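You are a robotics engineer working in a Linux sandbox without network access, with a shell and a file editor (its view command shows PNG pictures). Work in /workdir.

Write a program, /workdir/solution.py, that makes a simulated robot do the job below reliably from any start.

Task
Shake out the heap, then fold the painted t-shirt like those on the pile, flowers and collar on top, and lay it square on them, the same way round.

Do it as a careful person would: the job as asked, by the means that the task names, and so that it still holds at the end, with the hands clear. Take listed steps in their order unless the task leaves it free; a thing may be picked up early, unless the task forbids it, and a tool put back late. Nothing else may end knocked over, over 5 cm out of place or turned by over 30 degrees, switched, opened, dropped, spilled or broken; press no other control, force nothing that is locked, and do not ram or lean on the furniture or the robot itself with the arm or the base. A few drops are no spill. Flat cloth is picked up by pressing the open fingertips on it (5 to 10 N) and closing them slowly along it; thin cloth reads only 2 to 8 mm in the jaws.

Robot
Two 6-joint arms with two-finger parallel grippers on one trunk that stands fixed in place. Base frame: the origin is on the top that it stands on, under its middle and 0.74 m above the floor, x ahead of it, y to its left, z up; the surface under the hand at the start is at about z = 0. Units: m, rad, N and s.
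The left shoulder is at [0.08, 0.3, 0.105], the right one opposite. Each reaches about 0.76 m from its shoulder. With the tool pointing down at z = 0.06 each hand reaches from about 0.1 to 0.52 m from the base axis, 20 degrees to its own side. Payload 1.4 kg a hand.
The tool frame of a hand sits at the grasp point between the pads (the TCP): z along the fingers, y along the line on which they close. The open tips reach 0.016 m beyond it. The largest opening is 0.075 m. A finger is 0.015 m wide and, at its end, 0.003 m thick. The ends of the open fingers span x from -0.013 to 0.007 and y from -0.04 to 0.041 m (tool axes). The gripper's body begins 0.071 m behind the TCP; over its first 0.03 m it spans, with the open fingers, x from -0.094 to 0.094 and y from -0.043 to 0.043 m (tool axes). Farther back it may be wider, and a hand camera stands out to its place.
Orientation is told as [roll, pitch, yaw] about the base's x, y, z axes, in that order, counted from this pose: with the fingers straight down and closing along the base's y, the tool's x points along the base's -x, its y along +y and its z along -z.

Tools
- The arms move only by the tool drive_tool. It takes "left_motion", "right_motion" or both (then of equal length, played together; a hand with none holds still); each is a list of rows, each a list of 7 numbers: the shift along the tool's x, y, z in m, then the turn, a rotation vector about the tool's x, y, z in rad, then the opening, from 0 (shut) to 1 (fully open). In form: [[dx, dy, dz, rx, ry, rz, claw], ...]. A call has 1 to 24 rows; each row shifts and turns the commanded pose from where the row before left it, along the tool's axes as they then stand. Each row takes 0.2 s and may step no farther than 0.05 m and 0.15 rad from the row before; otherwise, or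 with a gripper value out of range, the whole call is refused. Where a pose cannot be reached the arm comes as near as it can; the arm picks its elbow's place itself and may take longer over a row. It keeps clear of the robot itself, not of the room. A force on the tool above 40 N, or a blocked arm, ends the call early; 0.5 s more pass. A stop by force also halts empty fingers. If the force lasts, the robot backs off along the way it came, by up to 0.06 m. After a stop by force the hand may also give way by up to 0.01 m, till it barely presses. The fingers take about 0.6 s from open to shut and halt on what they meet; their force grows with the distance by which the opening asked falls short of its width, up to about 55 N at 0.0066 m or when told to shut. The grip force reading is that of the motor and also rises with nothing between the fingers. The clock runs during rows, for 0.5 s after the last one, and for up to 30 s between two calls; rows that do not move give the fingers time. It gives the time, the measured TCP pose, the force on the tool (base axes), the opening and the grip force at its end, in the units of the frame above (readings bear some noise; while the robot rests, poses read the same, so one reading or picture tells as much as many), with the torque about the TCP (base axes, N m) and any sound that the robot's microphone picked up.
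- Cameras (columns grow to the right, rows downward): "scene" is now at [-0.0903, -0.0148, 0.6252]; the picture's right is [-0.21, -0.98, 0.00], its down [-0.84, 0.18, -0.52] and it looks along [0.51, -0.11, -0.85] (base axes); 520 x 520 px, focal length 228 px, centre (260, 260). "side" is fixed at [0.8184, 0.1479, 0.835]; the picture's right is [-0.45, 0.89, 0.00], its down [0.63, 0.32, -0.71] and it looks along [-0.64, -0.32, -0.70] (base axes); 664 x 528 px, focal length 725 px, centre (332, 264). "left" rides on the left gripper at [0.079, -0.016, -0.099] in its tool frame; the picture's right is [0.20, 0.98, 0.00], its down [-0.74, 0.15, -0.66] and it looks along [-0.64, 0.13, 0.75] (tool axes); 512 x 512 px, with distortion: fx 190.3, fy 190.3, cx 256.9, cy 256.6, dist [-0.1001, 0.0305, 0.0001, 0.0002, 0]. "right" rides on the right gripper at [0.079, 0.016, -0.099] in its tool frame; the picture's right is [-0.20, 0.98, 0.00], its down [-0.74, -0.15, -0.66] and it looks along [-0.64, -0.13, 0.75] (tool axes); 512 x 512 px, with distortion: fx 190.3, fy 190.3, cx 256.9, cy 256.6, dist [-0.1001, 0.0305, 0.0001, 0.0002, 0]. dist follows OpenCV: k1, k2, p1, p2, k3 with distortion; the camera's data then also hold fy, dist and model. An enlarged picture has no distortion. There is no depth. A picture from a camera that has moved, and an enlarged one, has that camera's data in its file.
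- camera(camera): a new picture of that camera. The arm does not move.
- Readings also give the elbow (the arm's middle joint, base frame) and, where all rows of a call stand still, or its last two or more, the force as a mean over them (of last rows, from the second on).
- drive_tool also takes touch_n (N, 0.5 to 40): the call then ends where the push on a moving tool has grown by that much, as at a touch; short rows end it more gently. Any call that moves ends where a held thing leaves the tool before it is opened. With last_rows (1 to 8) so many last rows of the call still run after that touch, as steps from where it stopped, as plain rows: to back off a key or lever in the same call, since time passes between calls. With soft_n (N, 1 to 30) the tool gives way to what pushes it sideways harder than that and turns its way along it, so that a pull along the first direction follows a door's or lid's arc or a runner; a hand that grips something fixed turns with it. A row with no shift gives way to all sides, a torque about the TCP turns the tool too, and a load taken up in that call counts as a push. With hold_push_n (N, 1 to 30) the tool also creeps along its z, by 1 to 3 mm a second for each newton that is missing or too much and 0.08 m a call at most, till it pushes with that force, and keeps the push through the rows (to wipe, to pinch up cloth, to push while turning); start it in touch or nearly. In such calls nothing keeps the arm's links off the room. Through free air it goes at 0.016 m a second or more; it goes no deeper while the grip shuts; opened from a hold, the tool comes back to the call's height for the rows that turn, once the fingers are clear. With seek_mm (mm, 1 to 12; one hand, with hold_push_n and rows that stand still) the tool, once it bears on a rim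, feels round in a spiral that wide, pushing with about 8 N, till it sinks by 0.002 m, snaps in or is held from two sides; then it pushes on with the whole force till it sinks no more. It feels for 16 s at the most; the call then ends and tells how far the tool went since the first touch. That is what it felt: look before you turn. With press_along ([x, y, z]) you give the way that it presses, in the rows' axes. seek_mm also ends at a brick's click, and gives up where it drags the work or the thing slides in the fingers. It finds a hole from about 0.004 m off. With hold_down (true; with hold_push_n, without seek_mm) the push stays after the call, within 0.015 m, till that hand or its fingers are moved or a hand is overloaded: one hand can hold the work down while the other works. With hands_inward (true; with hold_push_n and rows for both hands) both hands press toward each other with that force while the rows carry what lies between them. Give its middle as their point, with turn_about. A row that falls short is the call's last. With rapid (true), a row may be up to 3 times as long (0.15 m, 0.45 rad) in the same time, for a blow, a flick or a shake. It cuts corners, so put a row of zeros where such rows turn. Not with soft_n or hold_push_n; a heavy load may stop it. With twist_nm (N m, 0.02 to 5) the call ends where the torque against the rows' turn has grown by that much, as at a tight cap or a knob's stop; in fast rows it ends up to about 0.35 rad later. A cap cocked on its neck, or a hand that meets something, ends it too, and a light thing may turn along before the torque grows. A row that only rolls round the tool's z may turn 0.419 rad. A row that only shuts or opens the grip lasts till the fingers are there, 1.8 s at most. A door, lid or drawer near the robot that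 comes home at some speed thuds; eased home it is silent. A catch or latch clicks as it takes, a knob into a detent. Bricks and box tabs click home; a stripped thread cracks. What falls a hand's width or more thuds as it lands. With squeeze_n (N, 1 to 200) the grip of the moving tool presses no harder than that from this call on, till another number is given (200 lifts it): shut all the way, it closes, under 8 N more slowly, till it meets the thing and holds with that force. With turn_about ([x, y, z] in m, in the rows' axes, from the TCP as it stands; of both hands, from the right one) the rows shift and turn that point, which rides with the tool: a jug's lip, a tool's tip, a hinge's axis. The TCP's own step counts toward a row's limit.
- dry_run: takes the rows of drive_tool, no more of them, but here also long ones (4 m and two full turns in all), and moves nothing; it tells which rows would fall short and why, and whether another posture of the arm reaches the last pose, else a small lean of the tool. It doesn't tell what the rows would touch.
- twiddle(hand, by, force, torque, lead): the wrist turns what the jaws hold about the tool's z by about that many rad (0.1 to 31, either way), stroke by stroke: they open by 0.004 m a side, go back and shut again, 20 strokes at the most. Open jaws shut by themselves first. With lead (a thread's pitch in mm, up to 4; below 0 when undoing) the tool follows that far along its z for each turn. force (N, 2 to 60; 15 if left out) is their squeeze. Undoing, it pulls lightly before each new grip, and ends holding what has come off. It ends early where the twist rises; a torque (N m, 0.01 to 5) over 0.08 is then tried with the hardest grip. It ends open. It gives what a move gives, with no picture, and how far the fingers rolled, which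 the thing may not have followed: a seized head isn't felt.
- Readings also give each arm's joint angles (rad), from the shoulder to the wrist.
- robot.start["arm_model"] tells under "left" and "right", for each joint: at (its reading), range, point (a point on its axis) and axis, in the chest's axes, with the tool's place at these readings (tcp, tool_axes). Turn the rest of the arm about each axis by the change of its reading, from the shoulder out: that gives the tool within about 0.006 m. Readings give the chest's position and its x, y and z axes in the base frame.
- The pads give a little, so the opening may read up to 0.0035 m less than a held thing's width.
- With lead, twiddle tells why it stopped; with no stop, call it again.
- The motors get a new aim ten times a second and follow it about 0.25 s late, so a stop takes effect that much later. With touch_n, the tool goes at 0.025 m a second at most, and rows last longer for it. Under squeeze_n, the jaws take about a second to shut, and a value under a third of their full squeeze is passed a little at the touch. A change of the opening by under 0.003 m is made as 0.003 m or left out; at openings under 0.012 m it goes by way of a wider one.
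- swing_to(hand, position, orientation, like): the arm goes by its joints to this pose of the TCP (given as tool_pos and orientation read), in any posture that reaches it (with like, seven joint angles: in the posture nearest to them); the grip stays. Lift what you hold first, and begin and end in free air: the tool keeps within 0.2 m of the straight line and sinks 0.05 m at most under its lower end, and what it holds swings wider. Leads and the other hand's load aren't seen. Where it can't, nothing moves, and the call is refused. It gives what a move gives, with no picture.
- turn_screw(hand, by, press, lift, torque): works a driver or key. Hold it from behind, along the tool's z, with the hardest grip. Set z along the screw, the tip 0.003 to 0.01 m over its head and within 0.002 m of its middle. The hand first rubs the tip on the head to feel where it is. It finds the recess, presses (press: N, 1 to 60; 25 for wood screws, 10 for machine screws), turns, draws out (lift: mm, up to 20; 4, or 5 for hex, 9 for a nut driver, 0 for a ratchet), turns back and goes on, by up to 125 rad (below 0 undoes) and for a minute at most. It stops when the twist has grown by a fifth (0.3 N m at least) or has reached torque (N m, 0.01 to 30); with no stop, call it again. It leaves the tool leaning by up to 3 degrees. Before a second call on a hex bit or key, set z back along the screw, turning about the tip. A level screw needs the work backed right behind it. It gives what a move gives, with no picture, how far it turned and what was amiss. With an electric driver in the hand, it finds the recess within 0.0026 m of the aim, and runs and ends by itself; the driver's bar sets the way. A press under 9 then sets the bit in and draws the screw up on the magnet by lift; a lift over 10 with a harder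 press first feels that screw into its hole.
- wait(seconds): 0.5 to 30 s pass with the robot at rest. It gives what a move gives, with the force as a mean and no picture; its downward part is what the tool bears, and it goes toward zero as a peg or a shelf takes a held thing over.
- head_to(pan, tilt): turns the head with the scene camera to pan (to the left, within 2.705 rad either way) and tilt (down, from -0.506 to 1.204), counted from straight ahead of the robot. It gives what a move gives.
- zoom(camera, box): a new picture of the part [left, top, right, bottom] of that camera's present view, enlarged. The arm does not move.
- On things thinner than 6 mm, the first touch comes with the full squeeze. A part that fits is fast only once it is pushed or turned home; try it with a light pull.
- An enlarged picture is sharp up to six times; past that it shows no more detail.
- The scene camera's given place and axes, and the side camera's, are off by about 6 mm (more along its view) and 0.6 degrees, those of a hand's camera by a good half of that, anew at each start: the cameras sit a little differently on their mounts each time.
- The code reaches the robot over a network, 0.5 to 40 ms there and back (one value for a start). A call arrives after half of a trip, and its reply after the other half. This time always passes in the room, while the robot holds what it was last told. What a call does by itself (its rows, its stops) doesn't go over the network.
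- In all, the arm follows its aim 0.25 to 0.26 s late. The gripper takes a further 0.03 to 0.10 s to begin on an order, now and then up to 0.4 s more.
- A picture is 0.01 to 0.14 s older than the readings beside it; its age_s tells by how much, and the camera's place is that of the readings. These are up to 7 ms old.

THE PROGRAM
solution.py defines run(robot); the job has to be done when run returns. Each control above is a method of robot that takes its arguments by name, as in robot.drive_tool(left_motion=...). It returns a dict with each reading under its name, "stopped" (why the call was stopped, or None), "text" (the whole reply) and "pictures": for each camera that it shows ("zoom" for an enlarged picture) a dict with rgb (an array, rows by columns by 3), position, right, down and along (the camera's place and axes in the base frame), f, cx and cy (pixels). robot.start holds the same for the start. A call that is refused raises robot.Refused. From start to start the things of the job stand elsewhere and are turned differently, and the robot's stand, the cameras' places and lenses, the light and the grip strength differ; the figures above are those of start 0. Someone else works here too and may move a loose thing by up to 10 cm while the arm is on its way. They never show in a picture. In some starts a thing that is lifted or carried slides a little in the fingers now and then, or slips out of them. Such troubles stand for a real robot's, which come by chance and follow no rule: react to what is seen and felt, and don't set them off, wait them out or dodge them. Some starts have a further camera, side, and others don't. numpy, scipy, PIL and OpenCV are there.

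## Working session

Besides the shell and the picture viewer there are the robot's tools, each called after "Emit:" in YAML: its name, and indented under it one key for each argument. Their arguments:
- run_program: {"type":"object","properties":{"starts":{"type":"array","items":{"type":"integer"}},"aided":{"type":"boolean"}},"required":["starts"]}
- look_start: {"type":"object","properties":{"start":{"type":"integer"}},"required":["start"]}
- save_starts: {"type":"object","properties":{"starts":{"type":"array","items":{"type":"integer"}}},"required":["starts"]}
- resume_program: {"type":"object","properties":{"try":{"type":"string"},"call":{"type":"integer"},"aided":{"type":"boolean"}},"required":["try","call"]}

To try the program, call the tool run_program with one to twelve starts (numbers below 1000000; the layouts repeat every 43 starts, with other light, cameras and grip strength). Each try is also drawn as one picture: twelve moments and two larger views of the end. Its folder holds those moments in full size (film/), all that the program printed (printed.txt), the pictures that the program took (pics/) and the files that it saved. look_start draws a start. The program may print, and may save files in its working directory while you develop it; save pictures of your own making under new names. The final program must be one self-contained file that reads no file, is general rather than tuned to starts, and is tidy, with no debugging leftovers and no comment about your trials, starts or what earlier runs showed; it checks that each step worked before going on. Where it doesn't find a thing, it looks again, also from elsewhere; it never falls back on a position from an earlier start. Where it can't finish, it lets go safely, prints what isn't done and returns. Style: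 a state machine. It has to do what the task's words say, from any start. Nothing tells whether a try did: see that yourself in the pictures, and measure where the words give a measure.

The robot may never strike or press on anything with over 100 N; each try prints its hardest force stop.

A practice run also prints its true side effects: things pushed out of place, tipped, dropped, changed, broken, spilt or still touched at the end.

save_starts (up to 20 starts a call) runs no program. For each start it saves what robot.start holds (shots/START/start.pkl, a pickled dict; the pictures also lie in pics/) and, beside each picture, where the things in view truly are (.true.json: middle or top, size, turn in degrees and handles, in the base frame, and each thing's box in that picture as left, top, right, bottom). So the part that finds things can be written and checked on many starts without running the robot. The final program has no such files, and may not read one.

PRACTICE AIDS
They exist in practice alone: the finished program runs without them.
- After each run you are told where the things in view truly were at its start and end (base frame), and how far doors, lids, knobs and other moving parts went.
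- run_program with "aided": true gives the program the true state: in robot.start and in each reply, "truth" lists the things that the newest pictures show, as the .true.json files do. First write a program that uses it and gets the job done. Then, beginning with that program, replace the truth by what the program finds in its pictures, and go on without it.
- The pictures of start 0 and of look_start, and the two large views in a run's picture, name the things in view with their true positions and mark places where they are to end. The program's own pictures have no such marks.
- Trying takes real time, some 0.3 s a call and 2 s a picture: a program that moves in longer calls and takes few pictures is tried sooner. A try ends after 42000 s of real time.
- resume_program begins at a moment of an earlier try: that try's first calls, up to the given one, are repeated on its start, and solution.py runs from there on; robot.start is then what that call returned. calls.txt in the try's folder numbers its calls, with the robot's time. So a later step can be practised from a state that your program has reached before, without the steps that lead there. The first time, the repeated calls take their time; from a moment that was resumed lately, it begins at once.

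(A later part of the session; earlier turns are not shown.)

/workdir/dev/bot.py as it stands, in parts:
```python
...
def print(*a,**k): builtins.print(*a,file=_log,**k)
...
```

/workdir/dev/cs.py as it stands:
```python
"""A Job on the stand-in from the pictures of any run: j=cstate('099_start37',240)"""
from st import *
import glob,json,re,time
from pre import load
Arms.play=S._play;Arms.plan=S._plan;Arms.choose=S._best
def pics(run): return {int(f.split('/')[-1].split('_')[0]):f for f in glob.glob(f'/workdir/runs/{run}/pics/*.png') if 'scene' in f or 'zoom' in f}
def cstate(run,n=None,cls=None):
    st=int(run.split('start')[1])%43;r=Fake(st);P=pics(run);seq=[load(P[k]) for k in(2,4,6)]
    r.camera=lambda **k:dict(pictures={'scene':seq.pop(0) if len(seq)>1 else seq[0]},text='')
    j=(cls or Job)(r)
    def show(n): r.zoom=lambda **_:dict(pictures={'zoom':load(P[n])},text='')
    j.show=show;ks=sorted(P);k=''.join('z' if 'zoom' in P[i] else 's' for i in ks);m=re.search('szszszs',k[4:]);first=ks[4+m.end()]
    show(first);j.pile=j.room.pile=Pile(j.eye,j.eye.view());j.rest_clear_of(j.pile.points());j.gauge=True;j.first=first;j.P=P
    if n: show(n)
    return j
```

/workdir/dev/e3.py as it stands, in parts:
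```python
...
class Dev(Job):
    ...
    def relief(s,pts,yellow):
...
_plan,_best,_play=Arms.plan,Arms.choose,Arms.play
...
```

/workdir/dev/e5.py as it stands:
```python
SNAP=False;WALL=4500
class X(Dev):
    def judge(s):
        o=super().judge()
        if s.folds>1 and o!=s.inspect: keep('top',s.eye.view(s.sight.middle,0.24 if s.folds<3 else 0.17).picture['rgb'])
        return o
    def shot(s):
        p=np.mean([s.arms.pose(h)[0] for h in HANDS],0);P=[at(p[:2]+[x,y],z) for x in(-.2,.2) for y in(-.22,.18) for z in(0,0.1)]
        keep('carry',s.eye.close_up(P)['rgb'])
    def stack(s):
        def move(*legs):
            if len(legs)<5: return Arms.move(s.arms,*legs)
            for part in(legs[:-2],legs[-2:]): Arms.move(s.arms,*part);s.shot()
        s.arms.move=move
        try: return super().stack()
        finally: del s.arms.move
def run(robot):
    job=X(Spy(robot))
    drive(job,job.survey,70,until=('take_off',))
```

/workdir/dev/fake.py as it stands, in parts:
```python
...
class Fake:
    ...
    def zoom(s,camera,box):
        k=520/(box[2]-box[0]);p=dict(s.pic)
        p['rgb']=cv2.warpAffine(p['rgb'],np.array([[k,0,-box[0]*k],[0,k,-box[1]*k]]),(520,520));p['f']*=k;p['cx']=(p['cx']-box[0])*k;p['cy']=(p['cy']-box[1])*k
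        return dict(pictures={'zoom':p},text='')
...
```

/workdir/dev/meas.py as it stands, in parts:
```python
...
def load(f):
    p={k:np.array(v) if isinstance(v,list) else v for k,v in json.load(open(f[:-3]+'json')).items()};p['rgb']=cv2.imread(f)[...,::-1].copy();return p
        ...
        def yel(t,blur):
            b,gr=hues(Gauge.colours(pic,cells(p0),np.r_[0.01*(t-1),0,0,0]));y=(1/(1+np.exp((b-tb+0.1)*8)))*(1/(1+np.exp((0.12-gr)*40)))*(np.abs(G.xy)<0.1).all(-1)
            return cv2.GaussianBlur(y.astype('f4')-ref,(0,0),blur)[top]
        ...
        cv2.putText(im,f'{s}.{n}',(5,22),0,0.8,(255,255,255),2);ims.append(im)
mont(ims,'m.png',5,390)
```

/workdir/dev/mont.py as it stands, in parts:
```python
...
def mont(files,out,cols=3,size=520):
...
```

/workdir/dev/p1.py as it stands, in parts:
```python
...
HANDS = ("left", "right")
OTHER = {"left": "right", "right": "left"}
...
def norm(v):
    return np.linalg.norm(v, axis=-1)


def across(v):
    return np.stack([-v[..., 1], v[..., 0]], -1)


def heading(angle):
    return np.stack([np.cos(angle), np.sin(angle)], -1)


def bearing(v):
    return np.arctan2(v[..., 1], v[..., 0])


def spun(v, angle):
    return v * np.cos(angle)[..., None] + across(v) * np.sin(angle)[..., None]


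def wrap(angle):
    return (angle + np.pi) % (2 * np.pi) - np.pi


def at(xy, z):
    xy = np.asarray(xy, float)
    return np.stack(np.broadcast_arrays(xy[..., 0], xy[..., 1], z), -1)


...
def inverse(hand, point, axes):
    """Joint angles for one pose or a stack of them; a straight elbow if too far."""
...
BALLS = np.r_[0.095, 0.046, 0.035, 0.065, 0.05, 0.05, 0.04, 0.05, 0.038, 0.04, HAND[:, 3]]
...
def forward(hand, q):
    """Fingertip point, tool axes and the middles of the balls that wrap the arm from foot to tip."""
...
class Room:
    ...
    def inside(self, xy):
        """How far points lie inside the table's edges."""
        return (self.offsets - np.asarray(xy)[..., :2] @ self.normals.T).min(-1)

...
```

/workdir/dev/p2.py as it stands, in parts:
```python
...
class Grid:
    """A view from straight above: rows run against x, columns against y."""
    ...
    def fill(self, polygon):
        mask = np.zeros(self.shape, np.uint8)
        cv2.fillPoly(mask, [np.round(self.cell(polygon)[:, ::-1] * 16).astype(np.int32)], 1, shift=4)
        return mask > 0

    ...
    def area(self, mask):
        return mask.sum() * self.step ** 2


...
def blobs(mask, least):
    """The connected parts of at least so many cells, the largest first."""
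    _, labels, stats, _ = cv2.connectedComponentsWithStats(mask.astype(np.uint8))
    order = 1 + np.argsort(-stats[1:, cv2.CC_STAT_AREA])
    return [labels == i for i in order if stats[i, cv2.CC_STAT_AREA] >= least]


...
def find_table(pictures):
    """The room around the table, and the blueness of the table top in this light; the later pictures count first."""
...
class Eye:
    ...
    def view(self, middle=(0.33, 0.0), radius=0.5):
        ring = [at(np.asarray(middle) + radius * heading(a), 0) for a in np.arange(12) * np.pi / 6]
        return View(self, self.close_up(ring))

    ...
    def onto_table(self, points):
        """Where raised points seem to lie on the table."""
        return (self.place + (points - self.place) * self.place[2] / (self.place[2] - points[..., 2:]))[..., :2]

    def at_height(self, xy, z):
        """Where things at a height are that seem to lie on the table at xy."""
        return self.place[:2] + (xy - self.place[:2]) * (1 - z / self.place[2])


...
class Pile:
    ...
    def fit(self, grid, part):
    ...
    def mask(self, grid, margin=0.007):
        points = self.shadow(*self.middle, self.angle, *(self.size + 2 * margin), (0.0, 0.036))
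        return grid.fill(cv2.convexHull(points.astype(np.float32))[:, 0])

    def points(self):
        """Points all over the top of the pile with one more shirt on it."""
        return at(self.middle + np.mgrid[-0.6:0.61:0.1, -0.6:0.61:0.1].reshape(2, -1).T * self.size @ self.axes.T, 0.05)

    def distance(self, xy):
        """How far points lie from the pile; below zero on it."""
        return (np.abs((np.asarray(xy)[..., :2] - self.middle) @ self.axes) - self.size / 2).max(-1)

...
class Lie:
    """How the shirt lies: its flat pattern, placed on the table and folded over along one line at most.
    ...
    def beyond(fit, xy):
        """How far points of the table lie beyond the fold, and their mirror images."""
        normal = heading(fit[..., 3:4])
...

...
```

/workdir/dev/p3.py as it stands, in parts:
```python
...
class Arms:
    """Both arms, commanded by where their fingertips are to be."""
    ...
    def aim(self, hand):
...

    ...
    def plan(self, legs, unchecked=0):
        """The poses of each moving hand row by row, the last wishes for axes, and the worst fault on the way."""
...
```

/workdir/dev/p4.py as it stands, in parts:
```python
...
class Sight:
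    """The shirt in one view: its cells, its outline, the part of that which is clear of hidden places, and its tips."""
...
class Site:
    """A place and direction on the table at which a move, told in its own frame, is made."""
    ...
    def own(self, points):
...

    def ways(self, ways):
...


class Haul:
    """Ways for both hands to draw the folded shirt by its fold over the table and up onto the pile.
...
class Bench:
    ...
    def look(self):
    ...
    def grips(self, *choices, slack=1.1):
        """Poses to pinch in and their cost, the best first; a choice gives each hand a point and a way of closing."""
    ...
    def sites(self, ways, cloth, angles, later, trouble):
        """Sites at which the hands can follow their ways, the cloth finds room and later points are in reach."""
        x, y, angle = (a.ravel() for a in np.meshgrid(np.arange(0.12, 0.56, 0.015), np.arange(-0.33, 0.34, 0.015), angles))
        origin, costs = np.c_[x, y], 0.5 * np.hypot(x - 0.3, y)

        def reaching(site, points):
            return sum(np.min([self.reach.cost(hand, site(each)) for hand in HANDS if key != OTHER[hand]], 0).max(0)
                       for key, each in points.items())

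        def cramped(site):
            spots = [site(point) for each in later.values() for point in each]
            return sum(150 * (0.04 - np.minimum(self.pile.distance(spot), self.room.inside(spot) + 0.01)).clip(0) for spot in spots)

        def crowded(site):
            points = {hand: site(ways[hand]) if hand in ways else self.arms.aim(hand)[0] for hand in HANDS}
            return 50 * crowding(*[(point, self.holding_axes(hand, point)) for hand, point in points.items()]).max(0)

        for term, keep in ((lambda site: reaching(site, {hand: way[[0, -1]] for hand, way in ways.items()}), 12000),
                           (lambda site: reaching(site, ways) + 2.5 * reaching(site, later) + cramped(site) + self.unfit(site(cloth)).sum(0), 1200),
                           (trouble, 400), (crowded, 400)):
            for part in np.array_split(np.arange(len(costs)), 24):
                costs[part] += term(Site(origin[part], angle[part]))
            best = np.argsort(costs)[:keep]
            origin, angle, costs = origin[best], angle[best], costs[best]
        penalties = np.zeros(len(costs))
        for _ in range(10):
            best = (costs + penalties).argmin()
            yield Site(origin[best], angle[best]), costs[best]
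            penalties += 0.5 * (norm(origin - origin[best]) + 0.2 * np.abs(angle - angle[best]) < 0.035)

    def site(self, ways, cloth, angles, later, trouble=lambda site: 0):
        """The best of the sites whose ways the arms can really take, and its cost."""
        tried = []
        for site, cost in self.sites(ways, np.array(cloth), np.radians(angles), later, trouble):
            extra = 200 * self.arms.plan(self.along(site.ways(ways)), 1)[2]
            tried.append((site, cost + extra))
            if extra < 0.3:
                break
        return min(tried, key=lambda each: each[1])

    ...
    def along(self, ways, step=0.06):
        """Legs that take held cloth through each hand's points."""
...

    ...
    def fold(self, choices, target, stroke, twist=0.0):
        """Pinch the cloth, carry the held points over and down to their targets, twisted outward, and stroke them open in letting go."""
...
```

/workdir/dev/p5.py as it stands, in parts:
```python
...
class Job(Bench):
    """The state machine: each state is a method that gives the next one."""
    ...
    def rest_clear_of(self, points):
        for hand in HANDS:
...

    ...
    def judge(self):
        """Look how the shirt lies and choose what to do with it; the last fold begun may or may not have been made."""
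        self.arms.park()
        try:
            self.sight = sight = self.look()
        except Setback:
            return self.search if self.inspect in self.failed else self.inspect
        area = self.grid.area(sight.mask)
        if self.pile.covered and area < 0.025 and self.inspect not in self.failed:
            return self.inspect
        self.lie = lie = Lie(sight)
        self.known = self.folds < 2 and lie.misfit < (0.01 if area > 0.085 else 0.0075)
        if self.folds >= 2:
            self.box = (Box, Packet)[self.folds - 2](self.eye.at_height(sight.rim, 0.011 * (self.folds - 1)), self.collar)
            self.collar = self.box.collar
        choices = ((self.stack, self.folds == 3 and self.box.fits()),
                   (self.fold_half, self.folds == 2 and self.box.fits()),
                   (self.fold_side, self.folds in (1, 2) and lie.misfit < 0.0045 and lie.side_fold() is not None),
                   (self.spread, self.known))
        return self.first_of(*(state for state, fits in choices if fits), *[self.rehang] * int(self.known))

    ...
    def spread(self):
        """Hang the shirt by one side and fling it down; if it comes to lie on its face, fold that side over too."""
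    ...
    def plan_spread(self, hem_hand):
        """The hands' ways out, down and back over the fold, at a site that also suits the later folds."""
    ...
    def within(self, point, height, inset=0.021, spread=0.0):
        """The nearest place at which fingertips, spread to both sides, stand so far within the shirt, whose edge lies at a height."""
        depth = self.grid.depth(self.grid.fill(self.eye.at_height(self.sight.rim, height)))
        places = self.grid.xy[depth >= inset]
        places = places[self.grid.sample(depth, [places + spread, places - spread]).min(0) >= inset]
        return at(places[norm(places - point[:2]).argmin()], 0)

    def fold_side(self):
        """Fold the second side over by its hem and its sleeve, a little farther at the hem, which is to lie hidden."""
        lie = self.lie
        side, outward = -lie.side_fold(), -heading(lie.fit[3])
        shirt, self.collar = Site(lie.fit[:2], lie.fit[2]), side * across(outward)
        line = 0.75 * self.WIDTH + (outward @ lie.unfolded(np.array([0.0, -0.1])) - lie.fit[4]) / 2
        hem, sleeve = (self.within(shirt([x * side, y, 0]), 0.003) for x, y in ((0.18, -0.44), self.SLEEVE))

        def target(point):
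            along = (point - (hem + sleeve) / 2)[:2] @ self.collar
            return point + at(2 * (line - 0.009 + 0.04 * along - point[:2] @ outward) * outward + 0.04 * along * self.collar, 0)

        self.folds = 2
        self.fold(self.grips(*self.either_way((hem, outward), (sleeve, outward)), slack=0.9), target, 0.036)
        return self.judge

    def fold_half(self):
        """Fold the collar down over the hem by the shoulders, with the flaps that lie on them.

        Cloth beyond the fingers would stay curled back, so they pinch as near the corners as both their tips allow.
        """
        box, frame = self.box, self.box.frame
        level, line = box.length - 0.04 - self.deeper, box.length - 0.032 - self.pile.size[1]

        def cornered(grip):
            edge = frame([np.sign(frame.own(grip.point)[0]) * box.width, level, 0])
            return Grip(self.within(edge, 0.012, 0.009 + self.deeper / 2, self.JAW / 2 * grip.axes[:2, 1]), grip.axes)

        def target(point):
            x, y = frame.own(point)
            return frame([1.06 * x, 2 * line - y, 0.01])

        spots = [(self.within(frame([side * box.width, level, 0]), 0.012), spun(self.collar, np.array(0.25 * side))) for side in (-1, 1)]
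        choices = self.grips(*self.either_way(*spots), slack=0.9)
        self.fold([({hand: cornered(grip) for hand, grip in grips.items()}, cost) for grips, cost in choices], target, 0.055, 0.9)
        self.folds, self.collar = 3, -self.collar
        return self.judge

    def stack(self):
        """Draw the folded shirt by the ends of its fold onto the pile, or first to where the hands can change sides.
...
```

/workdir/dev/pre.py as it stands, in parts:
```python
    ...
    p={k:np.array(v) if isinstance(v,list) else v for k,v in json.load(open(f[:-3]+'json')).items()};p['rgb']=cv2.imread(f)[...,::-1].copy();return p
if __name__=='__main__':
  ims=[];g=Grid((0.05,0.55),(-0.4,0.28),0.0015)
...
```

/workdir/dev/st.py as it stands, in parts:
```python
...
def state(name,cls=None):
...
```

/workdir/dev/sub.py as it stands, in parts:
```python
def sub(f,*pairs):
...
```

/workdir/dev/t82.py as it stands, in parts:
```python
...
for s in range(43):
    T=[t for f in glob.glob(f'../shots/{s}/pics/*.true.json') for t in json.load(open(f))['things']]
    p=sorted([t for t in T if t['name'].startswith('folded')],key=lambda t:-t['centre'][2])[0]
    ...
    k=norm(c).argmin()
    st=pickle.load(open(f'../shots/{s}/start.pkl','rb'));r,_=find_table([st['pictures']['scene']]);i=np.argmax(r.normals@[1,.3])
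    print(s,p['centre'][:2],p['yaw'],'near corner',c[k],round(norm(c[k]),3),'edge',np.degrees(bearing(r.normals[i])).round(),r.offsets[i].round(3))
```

View /workdir/dev/m.png

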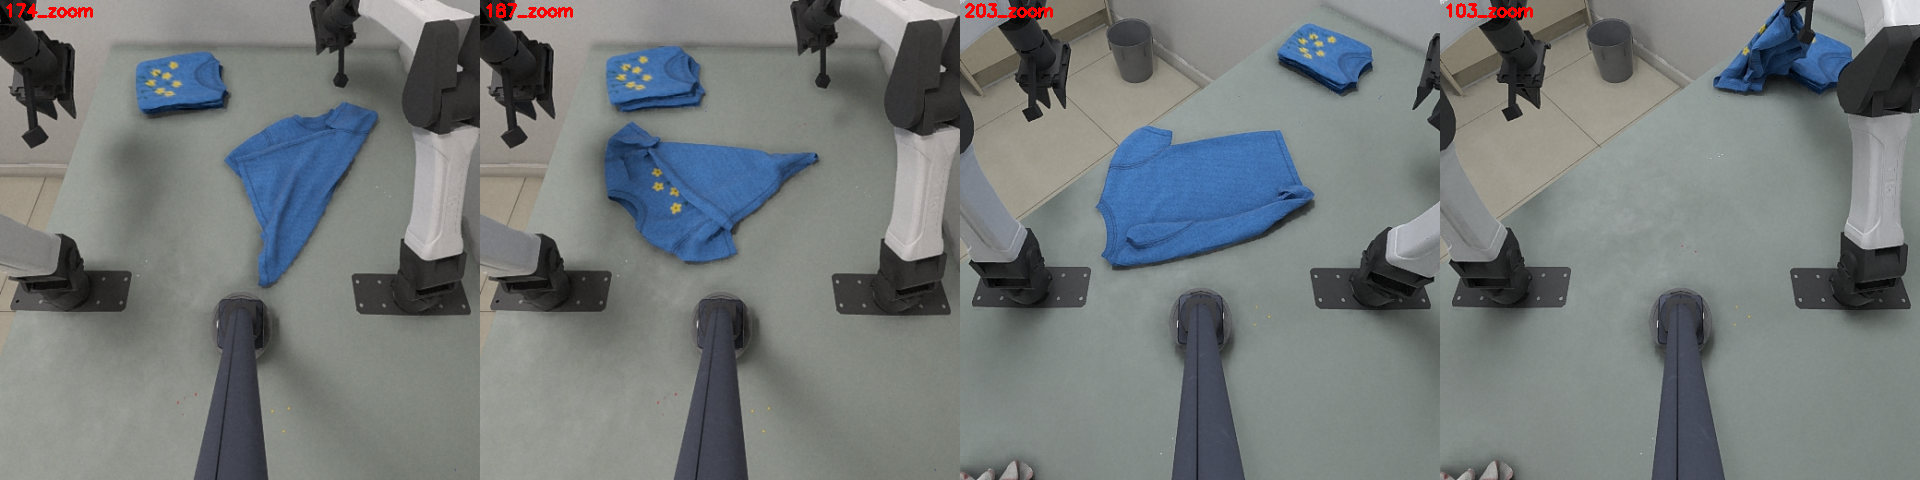

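```bash
cd /workdir/dev; python3 - <<'E'
import glob
P=sorted(int(f.split('/')[-1].split('_')[0]) for f in glob.glob('../runs/099_start33/pics/*zoom.png'))
L=[l.split() for l in open('../runs/099_start33/calls.txt')]
z=[i for i,l in enumerate(L) if l[3]=='zoom']
k=P.index(174)
print(len(P),len(z));[print(*l) for l in L[z[k-1]:z[k+2]+1]]
E
cat > t86.py <<'E'
from cs import *
j=cstate('099_start33',174);f=j.judge();print(f.__name__,j.lie.misfit,j.grid.area(j.sight.mask))
def play(s,ways,*a):
    print('call',len(next(iter(ways.values())))*0.2+0.5)
    for i in range(0,len(next(iter(ways.values()))),1):
        o=[];m=1
        for h,w in ways.items():
            p,ax,_=w[i];b=forward(h,inverse(h,p,ax))[2];c=np.hypot(j.pile.distance(b).clip(0),(b[:,2]-0.042).clip(0))-BALLS
            o+=[h[0],p,'ball',c.argmin(),c.min().round(3)];m=min(m,c.min())
        if m<0.06: print('  ',*o)
    S._play(s,ways,*a)
Arms.play=play;f=j.spread()
while f!=j.judge: print(f.__name__);f=f()
E
python3 t86.py | head -60
```

```text
77 77
140 211.8 s zoom
141 230.7 s drive_tool
142 232.5 s drive_tool
143 234.8 s drive_tool
144 235.9 s drive_tool
145 242.7 s drive_tool
146 247.0 s drive_tool
147 247.0 s zoom
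148 267.7 s drive_tool
149 269.4 s drive_tool
150 271.7 s drive_tool
151 272.9 s drive_tool
152 274.9 s drive_tool
153 276.8 s drive_tool
154 278.2 s drive_tool
155 280.9 s drive_tool
156 282.9 s drive_tool
157 284.8 s drive_tool
158 284.8 s zoom
159 303.9 s drive_tool
160 305.6 s drive_tool
161 308.0 s drive_tool
162 309.1 s drive_tool
163 311.3 s drive_tool
164 312.9 s drive_tool
165 313.8 s drive_tool
166 314.9 s drive_tool
167 317.5 s drive_tool
168 319.5 s drive_tool
169 321.1 s drive_tool
170 321.2 s zoom
take_corner 0.008089673577735702 0.072
rehang
take_corner
call 2.7
call 1.7000000000000002
call 2.3
call 1.1
shake_out
call 2.9000000000000004
call 2.3
call 2.3
call 1.9000000000000001
call 1.7000000000000002
call 2.3
call 1.1
lay_across
call 3.1
call 0.7
call 0.7
call 0.7
call 0.7
call 1.9000000000000001
call 1.7000000000000002
call 2.3
call 1.7000000000000002
```

```bash
cd /workdir/dev; cat sub.py; mkdir -p bak099; cp p?.py bak099/; python3 - <<'E'
from sub import *
sub('p4.py','''            penalties += 0.5 * (norm(origin - origin[best]) + 0.2 * np.abs(angle - angle[best]) < 0.035)
''','''            penalties += 0.5 * (norm(origin - origin[best]) + 0.2 * np.abs(angle - angle[best]) < 0.035)
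            penalties[best] = np.inf
''')
sub('p4.py','''            extra = 200 * self.arms.plan(self.along(site.ways(ways)), 1)[2]
''','''            extra = np.interp(self.arms.plan(self.along(site.ways(ways)), 1)[2], [0, 0.005, 0.105], [0, 1, 200])
''')
sub('p5.py','''        depth = self.grid.depth(self.grid.fill(self.eye.at_height(self.sight.rim, height)))
''','''        depth = self.grid.depth(self.grid.fill(self.eye.at_height(self.sight.rim, height)))
        depth = np.min([depth, self.room.inside(self.grid.xy) - 0.014, self.pile.distance(self.grid.xy) - 0.012], 0)
''')
sub('p5.py','''((0.18, -0.44), self.SLEEVE)''','''((0.25, -0.455), self.SLEEVE)''')
sub('p5.py','''        self.fold([({hand: cornered(grip) for hand, grip in grips.items()}, cost) for grips, cost in choices], target, 0.055, 0.9)
''','''        self.fold([({hand: cornered(grip) for hand, grip in grips.items()}, cost + 4 * skewing(grips)) for grips, cost in choices], target, 0.055, 0.9)
''')
sub('p5.py','''        def target(point):
            x, y = frame.own(point)
''','''        def skewing(grips):
            return grips[self.hem_hand].point[0] > grips[OTHER[self.hem_hand]].point[0]

        def target(point):
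            x, y = frame.own(point)
''')
sub('p5.py','''so they pinch as near the corners as both their tips allow.
''','''so they pinch as near the corners as both their tips allow.
        The fold comes out squarest with the near shoulder in the hand toward whose side it goes.
''')
E
./mk.sh e3.py e5.py
cat > t87.py <<'E'
"""plan all later steps on a drawn shirt in every layout: t87.py reps layouts..."""
from cs import *
import collections
def layout(s):
    runs=[d.split('/')[-1] for d in sorted(glob.glob(f'../runs/09*_start{s}')) if os.path.exists(d+'/pics/006_scene.png')]
    T=[t for f in glob.glob(f'../shots/{s}/pics/*.true.json') for t in json.load(open(f))['things']]
    p=sorted([t for t in T if t['name'].startswith('folded')],key=lambda t:-t['centre'][2])[0]
    j=cstate(runs[-1] if runs else '099_start34' if p['centre'][1]<0 else '099_start35')
    if not runs and p['centre'][1]<0:
        r,_=find_table([pickle.load(open(f'../shots/{s}/start.pkl','rb'))['pictures']['scene']]);j.room.offsets[np.argmax(j.room.normals@[1,.3])]=r.offsets[np.argmax(r.normals@[1,.3])]
    j.pile.middle,j.pile.angle,j.pile.size=np.array(p['centre'][:2]),np.radians(np.array(p['yaw'])),np.array([.189,.229]);j.rest_clear_of(j.pile.points());return j
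def draw(j,mask):
    hid=j.pile.mask(j.grid);j.look=lambda:Sight(j.eye.view(),blobs(mask&~hid&(j.room.inside(j.grid.xy)>-0.008),100)[0],hid)
def rect(j,fr,w,l,z): return j.grid.fill(j.eye.onto_table(fr(at(np.array([[1,1],[1,-1],[-1,-1],[-1,1]])*[w/2,l/2],z))))
def step(j,want):
    f=j.judge()
    if f.__name__!=want: return f'{want}:JUDGED-{f.__name__}({j.lie.misfit*1000:.1f})',None
    old=j.best_course;got=[]
    def bc(*a): got.append(old(*a));return got[-1]
    j.best_course=bc
    try: nxt=f()
    except Setback as e: j.holding=set();return f'{want}:FAIL({str(e)[9:22]})',None
    finally: del j.best_course
    g=min(got,key=lambda g:g[0]);extra=''
    if want=='fold_half': extra='AB'[int(g[1]['right'].point[0]>g[1]['left'].point[0])]
    if want=='fold_side': extra=str([(1000*spun(x.point[:2]-j.lie.fit[:2],-j.lie.fit[2])).round().astype(int).tolist() for x in g[1].values()]).replace(' ','')
    return f'{want}:{g[0]:.1f}{extra}',(nxt,g)
if __name__=='__main__':
  rng=np.random.default_rng(1)
  for s in map(int,sys.argv[2:]):
    j=layout(s);old=j.site;got={}
    def site(*a): got['o']=old(*a);return got['o']
    j.site=site;ways,site=j.plan_spread(j.hem_hand);print(s,'site',site.origin,np.degrees(site.angle).round(),'cost',round(got['o'][1],1),'along',round(j.arms.plan(j.along(ways),1)[2],4),flush=True)
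    for rep in range(int(sys.argv[1])):
        d=rng.normal(size=3)*[0.009,0.006,0.03]*(rep>0);S2=Site(site([d[0],d[1],0])[:2],site.angle+d[2]);out=[];j.failed=[];j.botched=[]
        a=S2.angle+np.pi-0.04;fit=np.r_[S2([0.012,0.215,0])[:2],S2.angle-0.017,a,heading(a)@S2.origin+0.083];xy=j.grid.xy.reshape(-1,2)
        over,mir=Lie.beyond(fit,xy);draw(j,((np.maximum(Lie.within(fit,xy),Lie.within(fit,mir))>0)&(over<0)).reshape(j.grid.shape));j.folds=1
        out.append(step(j,'fold_side')[0])
        fr=Site(S2([0.012,-0.006,0])[:2],S2.angle-0.06);draw(j,rect(j,fr,0.188,0.43,0.011));j.folds=2;j.collar=across(heading(fr.angle))
        out.append(step(j,'fold_half')[0])
        fr=Site(S2([0.005,-0.21,0])[:2],S2.angle+np.pi-0.08);j.collar=across(heading(fr.angle))
        for k in range(4):
            draw(j,rect(j,fr,0.187,0.225,0.022));j.folds=3;t,o=step(j,'stack');out.append(t)
            if not o or o[0]==j.inspect: break
            tips=np.mean([j.arms.aim(h)[0] for h in HANDS],0);tips=np.mean([o[1][2][-1][h][0] for h in HANDS],0);fr=Site(tips[:2]+0.115*j.collar,bearing(j.collar)-np.pi/2);out.append(f'@{fr.origin.round(2)}{np.degrees(bearing(-j.collar)):.0f}')
        print('    ',*out,flush=True)
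E
(OMP_NUM_THREADS=1 python3 t87.py 2 37 20 7 15 23 41 34 17 > o87a.txt 2>&1 &) ; OMP_NUM_THREADS=1 python3 meas.py 099 all; cat o87a.txt
```

```text
def sub(f,*pairs):
    s=open(f).read()
    for a,b in zip(pairs[::2],pairs[1::2]):
        assert s.count(a)==1,(f,a,s.count(a));s=s.replace(a,b)
    open(f,'w').write(s)
def cut(f,a,b,new):
    s=open(f).read();i=s.index(a);k=s.index(b,i) if b else len(s)
    open(f,'w').write(s[:i]+new+s[k:])
built
33 1 off [ 33.  -9. -12.   5.] size [21. -4.] bulge [ 8. 10. 20.  3.] fill 1.0 top 0.08
33 2 off [  6.  -9. -22.  -2.] size [-16. -12.] bulge [15.  5.  5.  5.] fill 1.02 top 0.085 mid [ 12. -13.] neck [19. 97.]
34 1 off [3. 3. 1. 5.] size [4. 8.] bulge [10. 23.  5.  5.] fill 1.0 top 0.083
34 2 off [ 1. 10. -4. 10.] size [-4. 21.] bulge [10. 25.  5. 15.] fill 0.99 top 0.083
34 3 off [ 11.  -5.  -9. -10.] size [  1. -14.] bulge [ 7. 28. 12. 12.] fill 1.03 top 0.085 mid [12. -3.] neck [ 24. 122.]
35 1 off [ 3.  0. 10.  5.] size [13.  6.] bulge [ 8. 15.  8. 10.] fill 1.01 top 0.085 mid [  0. -10.] neck [ -6. 118.]
36 1 off [20. 28. -4. -2.] size [16. 26.] bulge [13. 10.  7.  5.] fill 1.01 top 0.08
36 2 off [ 8.  5.  6. -5.] size [14.  1.] bulge [17. 13.  2.  5.] fill 1.03 top 0.083 mid [-2. -2.] neck [  5. 118.]
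38 1 off [ 18.   8. -12.  10.] size [ 6. 18.] bulge [18. 15.  8. 10.] fill 1.0 top 0.08
38 2 off [ 18.   5. -14.  13.] size [ 3. 18.] bulge [28. 13.  5.  3.] fill 1.0 top 0.083
38 3 off [15.  3.  2.  8.] size [17. 11.] bulge [23. 13. 11.  5.] fill 0.98 top 0.085 mid [  8. -12.] neck [ 53. 116.]
39 1 off [-7.  8. 15. -7.] size [8. 1.] bulge [ 8. 20.  5.  8.] fill 1.01 top 0.087
39 2 off [-7. -5. 10.  3.] size [ 3. -2.] bulge [13. 13.  7.  5.] fill 1.02 top 0.09 mid [-10. -10.] neck [  9. 113.]
40 1 off [ 13. -20.  -7.   5.] size [  6. -14.] bulge [10. 15. 10.  5.] fill 1.03 top 0.085
40 2 off [11. -2.  3. -5.] size [14. -7.] bulge [ 7. 25. 17.  5.] fill 1.03 top 0.088 mid [-1. -3.] neck [-37. 121.]
41 1 off [15.  3. -9.  5.] size [6. 8.] bulge [13. 10. 12.  3.] fill 0.98 top 0.083 mid [  8. -10.] neck [ 37. 118.]
42 1 off [  3.  -5. -12.   8.] size [-9.  3.] bulge [10. 20. 18.  3.] fill 1.02 top 0.085
42 2 off [ 1.  5. -4.  6.] size [-4. 11.] bulge [12.  8.  5.  3.] fill 1.0 top 0.085 mid [  1. -10.] neck [  7. 116.]
37 site [0.225 0.   ] 10.0 cost 40.4 along 0.008
     fold_side:0.7[[138,-92],[137,-298]] fold_half:7.3A stack:JUDGED-take_corner(3.5)
     fold_side:0.5[[142,-87],[137,-310]] fold_half:11.0A stack:7.3
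```

View /workdir/dev/m.png

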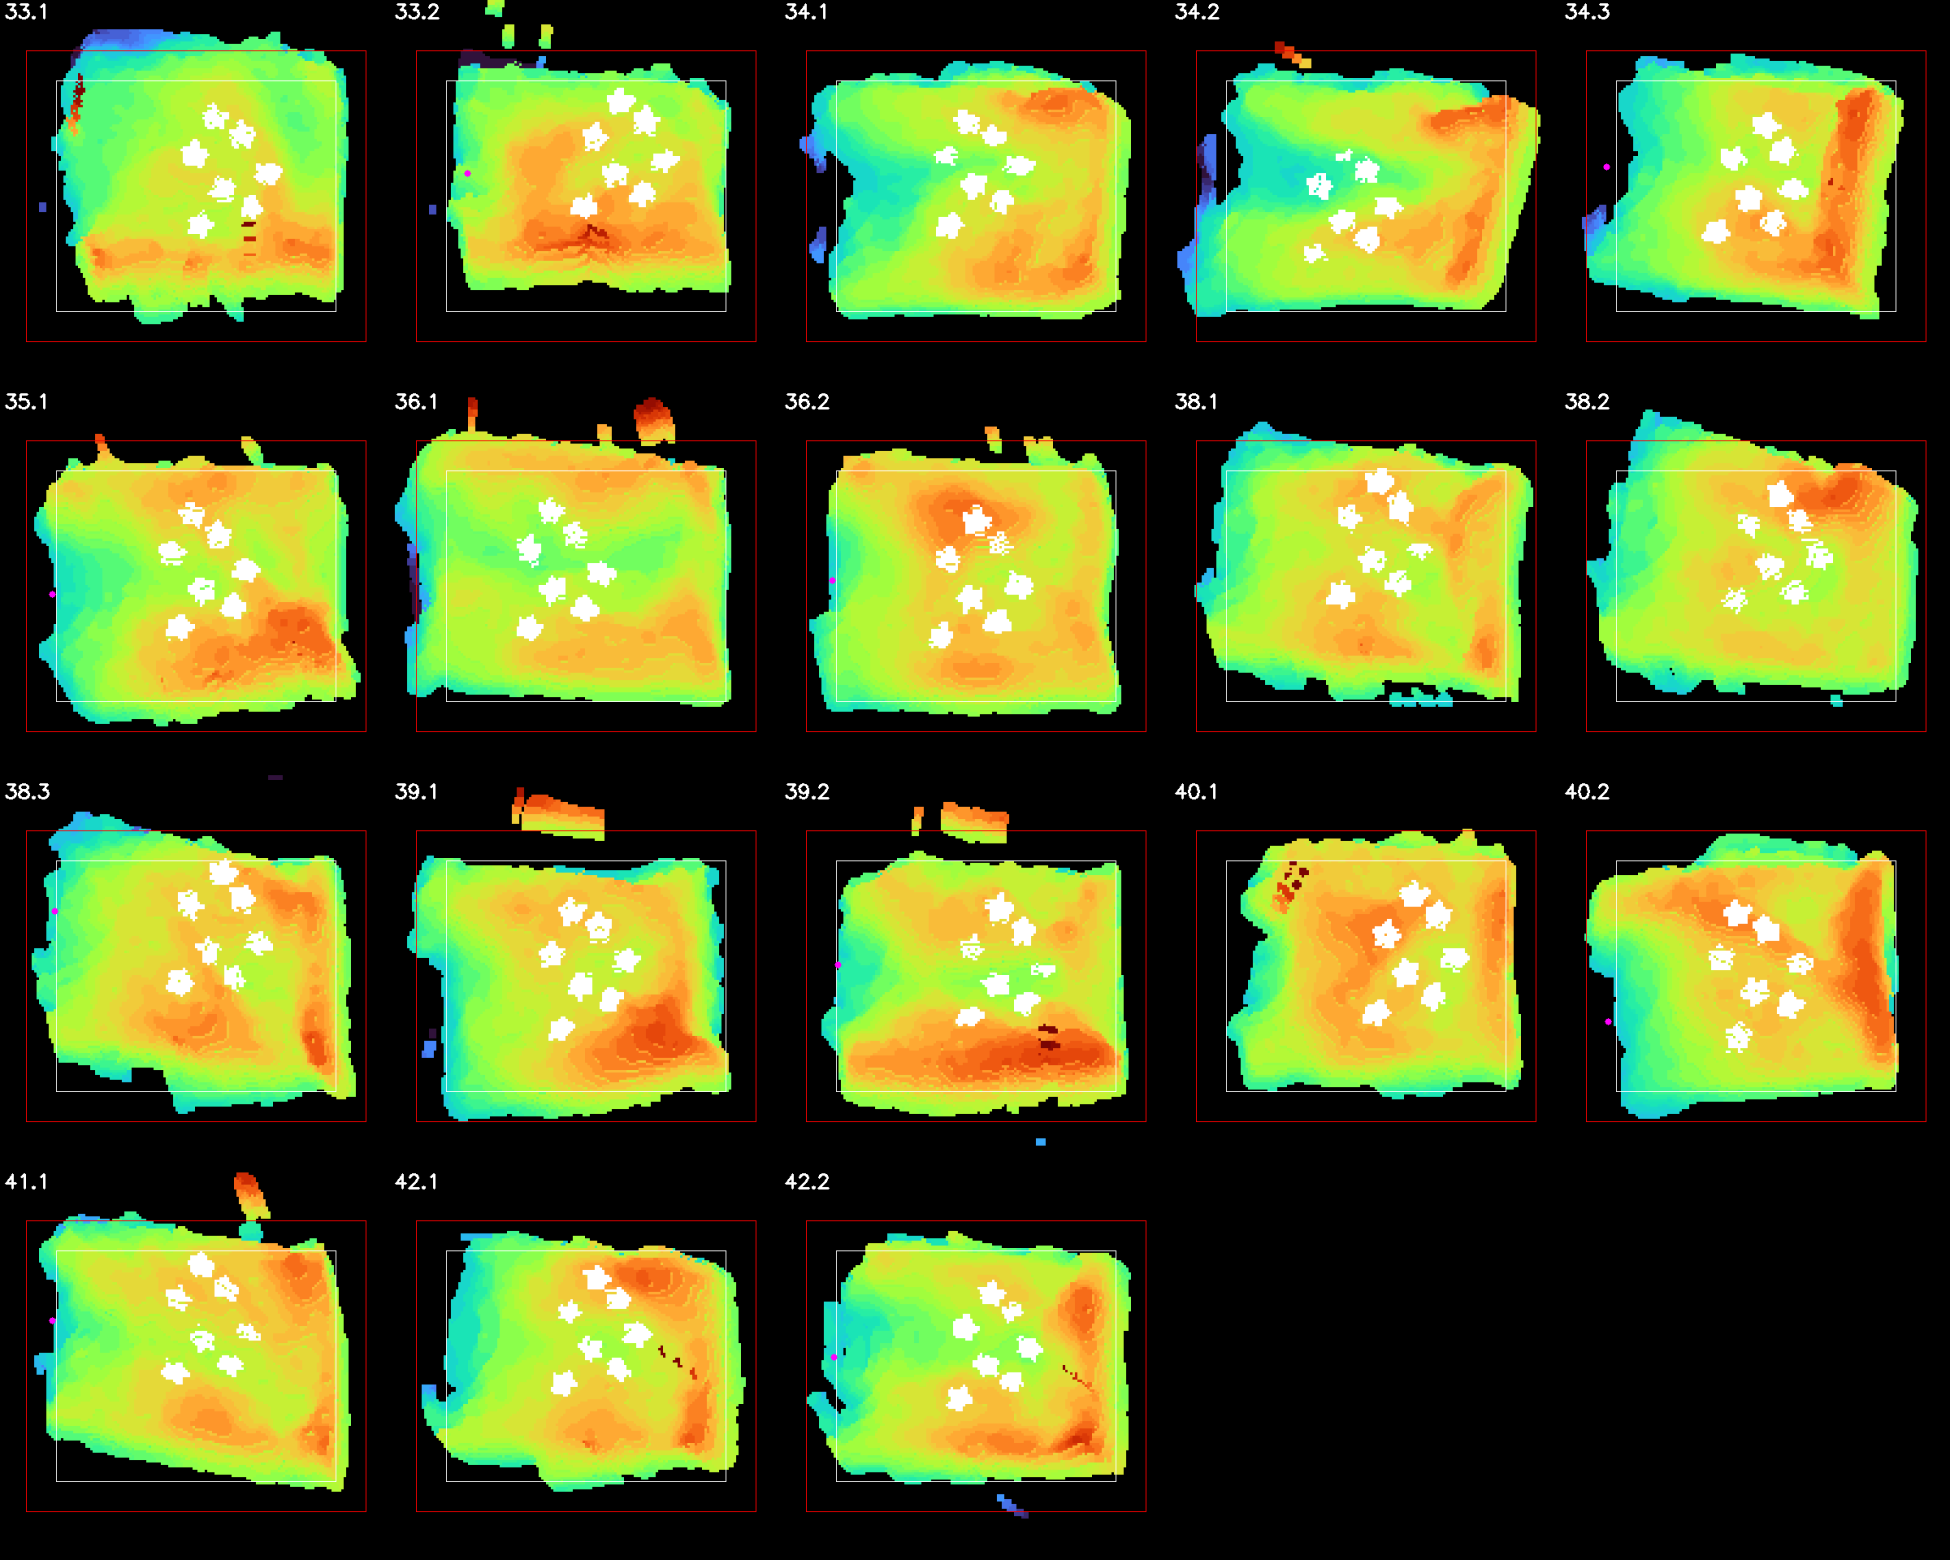

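```bash
cd /workdir/dev; cat t69.py; ls ../runs/09[4-8]*/k*relief.pkl; cat > t88.py <<'E'
"""collect every stacking: route (re-planned) and gauge points in the true pile frame"""
from cs import *
out=[]
def route(j):
    f=j.judge()
    if f!=j.stack: return None
    got=[];old=Haul.routes;oldb=j.best_course;oldp=j.pinch;cur=[];res={}
    def routes(s,*a):
        for r in old(s,*a): cur[:]=[r];yield r
    def bc(*a): o=oldb(*a);got.append((o,cur[0]));return o
    def pinch(g,*a): res['r']=next(x for x in got if x[0][1] is g);raise Setback
    Haul.routes=routes;j.best_course=bc;j.pinch=pinch
    with suppress(Setback): Job.stack(j)
    Haul.routes=old;del j.best_course,j.pinch
    if not res: return None
    r=res['r'][1];F=Site(j.pile.middle,j.pile.angle)
    return dict(poses=at(F.own(r.poses),wrap(r.poses[:,2]-j.pile.angle)),h=r.heights,onto=r.ends_on_pile,side=r.side)
for s in(33,34,35,36,38,39,40,41,42):
    j=cstate(f'099_start{s}');ks=sorted(j.P);k=''.join('z' if 'zoom' in j.P[i] else 's' for i in ks)
    for n,m in list(enumerate(re.finditer('szszszs',k[4:])))[1:]:
        i=4+m.start()-1;back=[]
        while True:
            j.show(ks[i]);g=j.look()
            if j.grid.area(g.mask)>0.06: break
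            back.insert(0,(ks[i],g));i-=1
        g=back[-1][1];yel=j.grid.xy[g.mask&g.view.yellow]
        from scipy.spatial import cKDTree
        a=min(np.arange(72)*np.pi/36,key=lambda a:cKDTree(yel-yel.mean(0)).query(spun(j.pile.flowers-j.pile.flowers.mean(0),a))[0].mean())
        j.show(back[-1][0]);j.folds=3;j.collar=across(heading(a));r=route(j);print(s,n,len(back),r and(r['onto'],r['poses'][0],r['poses'][-6],r['h'][-6:]),flush=True)
        out.append((f'{s}.{n}',r))
for f in sorted(glob.glob('../runs/09[78]*/k*relief.pkl')):
    run=f.split('/')[-2];k=[x for x in sorted(glob.glob(f'../runs/{run}/k*judge.pkl')) if x<f][-1].split('/')[-1][:-4];j=state(f'{run}/{k}');j.state='x';j.save=lambda *a:None;S.print=lambda *a,**k:None
    r=route(j);print(run,r and(r['onto'],r['poses'][0],r['poses'][-6],r['h'][-6:]),flush=True);out.append((f,r))
pickle.dump(out,open('routes.pkl','wb'))
E
python3 - <<'E'
from sub import *
sub('meas.py',"ims=[]\n","ims=[];keepd={}\n","        H=Grid(","        keepd[f'{s}.{n}']=(pts,y,own(neck) if final else None)\n        H=Grid(","mont(ims,'m.png',5,390)","mont(ims,'m.png',5,390);pickle.dump(keepd,open(f'gauged{R}.pkl','wb'))")
E
OMP_NUM_THREADS=1 python3 meas.py 099 all >/dev/null; OMP_NUM_THREADS=1 python3 t88.py; cat o87a.txt
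```

```text
"""re-judge kept reliefs with the gauge set up anew"""
from t68 import *
ims=[]
for f in sys.argv[1:]:
    run=f.split('/')[-2];pts,yel,truth,pl,G=pickle.load(open(f,'rb'));src=run if os.path.exists(f'../runs/{run}/k005_judge.pkl') or os.path.exists(f'../runs/{run}/k006_judge.pkl') else '091'+run[3:]
    j=state(src+'/k001_judge');*P,ref=survey(src);pile=j.pile;eye=j.eye
    def pics(P): return lambda s:(P,at(pile.middle+Gauge.GRID.xy@pile.axes.T,pile.HEIGHT),P[0]['position']+camera_axes(P[0])@eye.error[3:])
    eye.view=lambda *a:View(eye,ref);Gauge.pictures=pics(P);g=Gauge(eye,pile)
    vars(pile).update(pl);Gauge.pictures=pics(G[0]);m=g.measure();v=Verdict(pile,*m)
    j.robot.truth=truth;t=next(x for x in truth if x['name'].startswith('painted t'));j.robot.shirt=lambda:t;j.G=None
    S.keep=lambda n,im:ims.append(im[...,::-1]);os.chdir('/tmp');j.relief(*m);os.chdir('/workdir/dev')
    c=(np.array(t['corners'])[:,:2]-pile.middle)@pile.axes;r=np.sort(c@v.SIDES.T,0)[2:].mean(0)-np.tile(pile.size,2)/2
    print(run,'true',(r*1000).round(),'off',(v.offsets*1000).round(),'bulge',(v.bulges*1000).round(),'top',round(v.top,3),t['top_z'],np.round(list(v.measures.values()),1),'flowers',(1000*(m[0][m[1],:2].mean(0)-pile.flowers.mean(0))).round(),m[1].sum())
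while len(ims)%4: ims.append(0*ims[0])
cv2.imwrite('m.png',np.vstack([np.hstack(ims[i:i+4]) for i in range(0,len(ims),4)]))
../runs/094_start1/k009_relief.pkl
../runs/095_start1/k009_relief.pkl
../runs/096_start9/k009_relief.pkl
../runs/097_start17/k014_relief.pkl
../runs/097_start17/k016_relief.pkl
../runs/097_start2/k013_relief.pkl
../runs/097_start24/k014_relief.pkl
../runs/097_start29/k019_relief.pkl
../runs/097_start4/k011_relief.pkl
../runs/097_start4/k013_relief.pkl
../runs/097_start8/k011_relief.pkl
../runs/098_start0/k015_relief.pkl
../runs/098_start32/k017_relief.pkl
33 1 1 (True, array([0.229, 0.245, 0.318]), array([0.02, 0.28, 0.  ]), array([0.1  , 0.115, 0.135, 0.125, 0.093, 0.065]))
33 2 2 (True, array([0.255, 0.233, 0.269]), array([0.02, 0.28, 0.  ]), array([0.112, 0.126, 0.141, 0.126, 0.093, 0.065]))
34 1 1 (True, array([0.039, 0.294, 1.61 ]), array([0.  , 0.28, 0.  ]), array([0.1  , 0.115, 0.135, 0.125, 0.093, 0.065]))
34 2 2 (True, array([0.064, 0.301, 1.333]), array([0.  , 0.28, 0.  ]), array([0.1  , 0.115, 0.135, 0.125, 0.093, 0.065]))
34 3 1 (True, array([0.052, 0.266, 1.297]), array([0.  , 0.28, 0.  ]), array([0.1  , 0.115, 0.135, 0.125, 0.093, 0.065]))
35 1 1 (True, array([0.176, 0.433, 0.694]), array([-0.  ,  0.28,  0.  ]), array([0.1  , 0.115, 0.135, 0.125, 0.093, 0.065]))
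36 1 1 (True, array([0.22 , 0.383, 0.379]), array([-0.  ,  0.28,  0.  ]), array([0.1  , 0.115, 0.135, 0.125, 0.093, 0.065]))
36 2 1 (True, array([0.231, 0.375, 0.211]), array([-0.  ,  0.28,  0.  ]), array([0.1  , 0.115, 0.135, 0.125, 0.093, 0.065]))
38 1 3 (True, array([0.292, 0.212, 0.052]), array([0.  , 0.28, 0.  ]), array([0.125, 0.138, 0.147, 0.127, 0.093, 0.065]))
38 2 1 None
38 3 3 (True, array([0.294, 0.205, 0.09 ]), array([0.  , 0.28, 0.  ]), array([0.132, 0.145, 0.151, 0.127, 0.093, 0.065]))
39 1 1 (True, array([ 0.467,  0.315, -1.013]), array([0.  , 0.28, 0.  ]), array([0.117, 0.131, 0.144, 0.126, 0.093, 0.065]))
39 2 1 None
40 1 1 None
40 2 1 (True, array([ 0.463,  0.277, -0.294]), array([0.  , 0.28, 0.  ]), array([0.122, 0.135, 0.146, 0.127, 0.093, 0.065]))
41 1 2 None
42 1 3 (True, array([0.169, 0.265, 0.629]), array([-0.  ,  0.28,  0.  ]), array([0.1  , 0.115, 0.135, 0.125, 0.093, 0.065]))
42 2 4 None
097_start17 (True, array([0.191, 0.1  , 1.024]), array([0.  , 0.28, 0.  ]), array([0.17 , 0.18 , 0.17 , 0.13 , 0.093, 0.065]))
097_start17 (True, array([0.191, 0.1  , 1.024]), array([0.  , 0.28, 0.  ]), array([0.17 , 0.18 , 0.17 , 0.13 , 0.093, 0.065]))
097_start2 (True, array([0.053, 0.382, 1.142]), array([-0.  ,  0.28,  0.  ]), array([0.1  , 0.115, 0.135, 0.125, 0.093, 0.065]))
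097_start24 (True, array([0.226, 0.268, 0.252]), array([-0.  ,  0.28,  0.  ]), array([0.1  , 0.115, 0.135, 0.125, 0.093, 0.065]))
097_start29 (True, array([0.063, 0.425, 1.117]), array([-0.  ,  0.28,  0.  ]), array([0.1  , 0.115, 0.135, 0.125, 0.093, 0.065]))
097_start4 (True, array([0.284, 0.324, 0.1  ]), array([-0.  ,  0.28, -0.  ]), array([0.1  , 0.115, 0.135, 0.125, 0.093, 0.065]))
097_start4 (True, array([0.284, 0.324, 0.1  ]), array([-0.  ,  0.28, -0.  ]), array([0.1  , 0.115, 0.135, 0.125, 0.093, 0.065]))
097_start8 (True, array([0.362, 0.27 , 0.086]), array([0.02, 0.28, 0.  ]), array([0.118, 0.132, 0.144, 0.126, 0.093, 0.065]))
098_start0 (True, array([0.27 , 0.07 , 0.705]), array([0.08, 0.28, 0.  ]), array([0.17 , 0.18 , 0.17 , 0.13 , 0.093, 0.065]))
098_start32 (True, array([0.184, 0.225, 1.115]), array([0.  , 0.28, 0.  ]), array([0.1  , 0.115, 0.135, 0.125, 0.093, 0.065]))
37 site [0.225 0.   ] 10.0 cost 40.4 along 0.008
     fold_side:0.7[[138,-92],[137,-298]] fold_half:7.3A stack:JUDGED-take_corner(3.5)
     fold_side:0.5[[142,-87],[137,-310]] fold_half:11.0A stack:7.3
20 site [ 0.225 -0.015] 15.0 cost 23.8 along 0.0036
     fold_side:0.3[[154,-71],[137,-328]] fold_half:2.6A stack:6.7
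     fold_side:0.3[[154,-73],[138,-328]] fold_half:2.7A stack:9.4
7 site [0.24  0.015] 10.0 cost 16.0 along 0.0009
     fold_side:0.3[[183,-84],[136,-371]] fold_half:4.6A stack:3.6
     fold_side:0.3[[183,-84],[137,-368]] fold_half:6.1A stack:3.6
15 site [0.225 0.   ] 15.0 cost 17.8 along 0.0004
     fold_side:0.3[[181,-83],[136,-356]] fold_half:2.7A stack:4.7
     fold_side:0.4[[180,-84],[136,-367]] fold_half:5.5A stack:5.3
23 site [0.225 0.   ] 20.0 cost 14.5 along 0.0003
     fold_side:0.3[[179,-82],[137,-377]] fold_half:2.6A stack:4.9
     fold_side:0.3[[180,-84],[135,-380]] fold_half:2.9A stack:6.6
41 site [ 0.225 -0.015] 15.0 cost 15.7 along 0.0036
```

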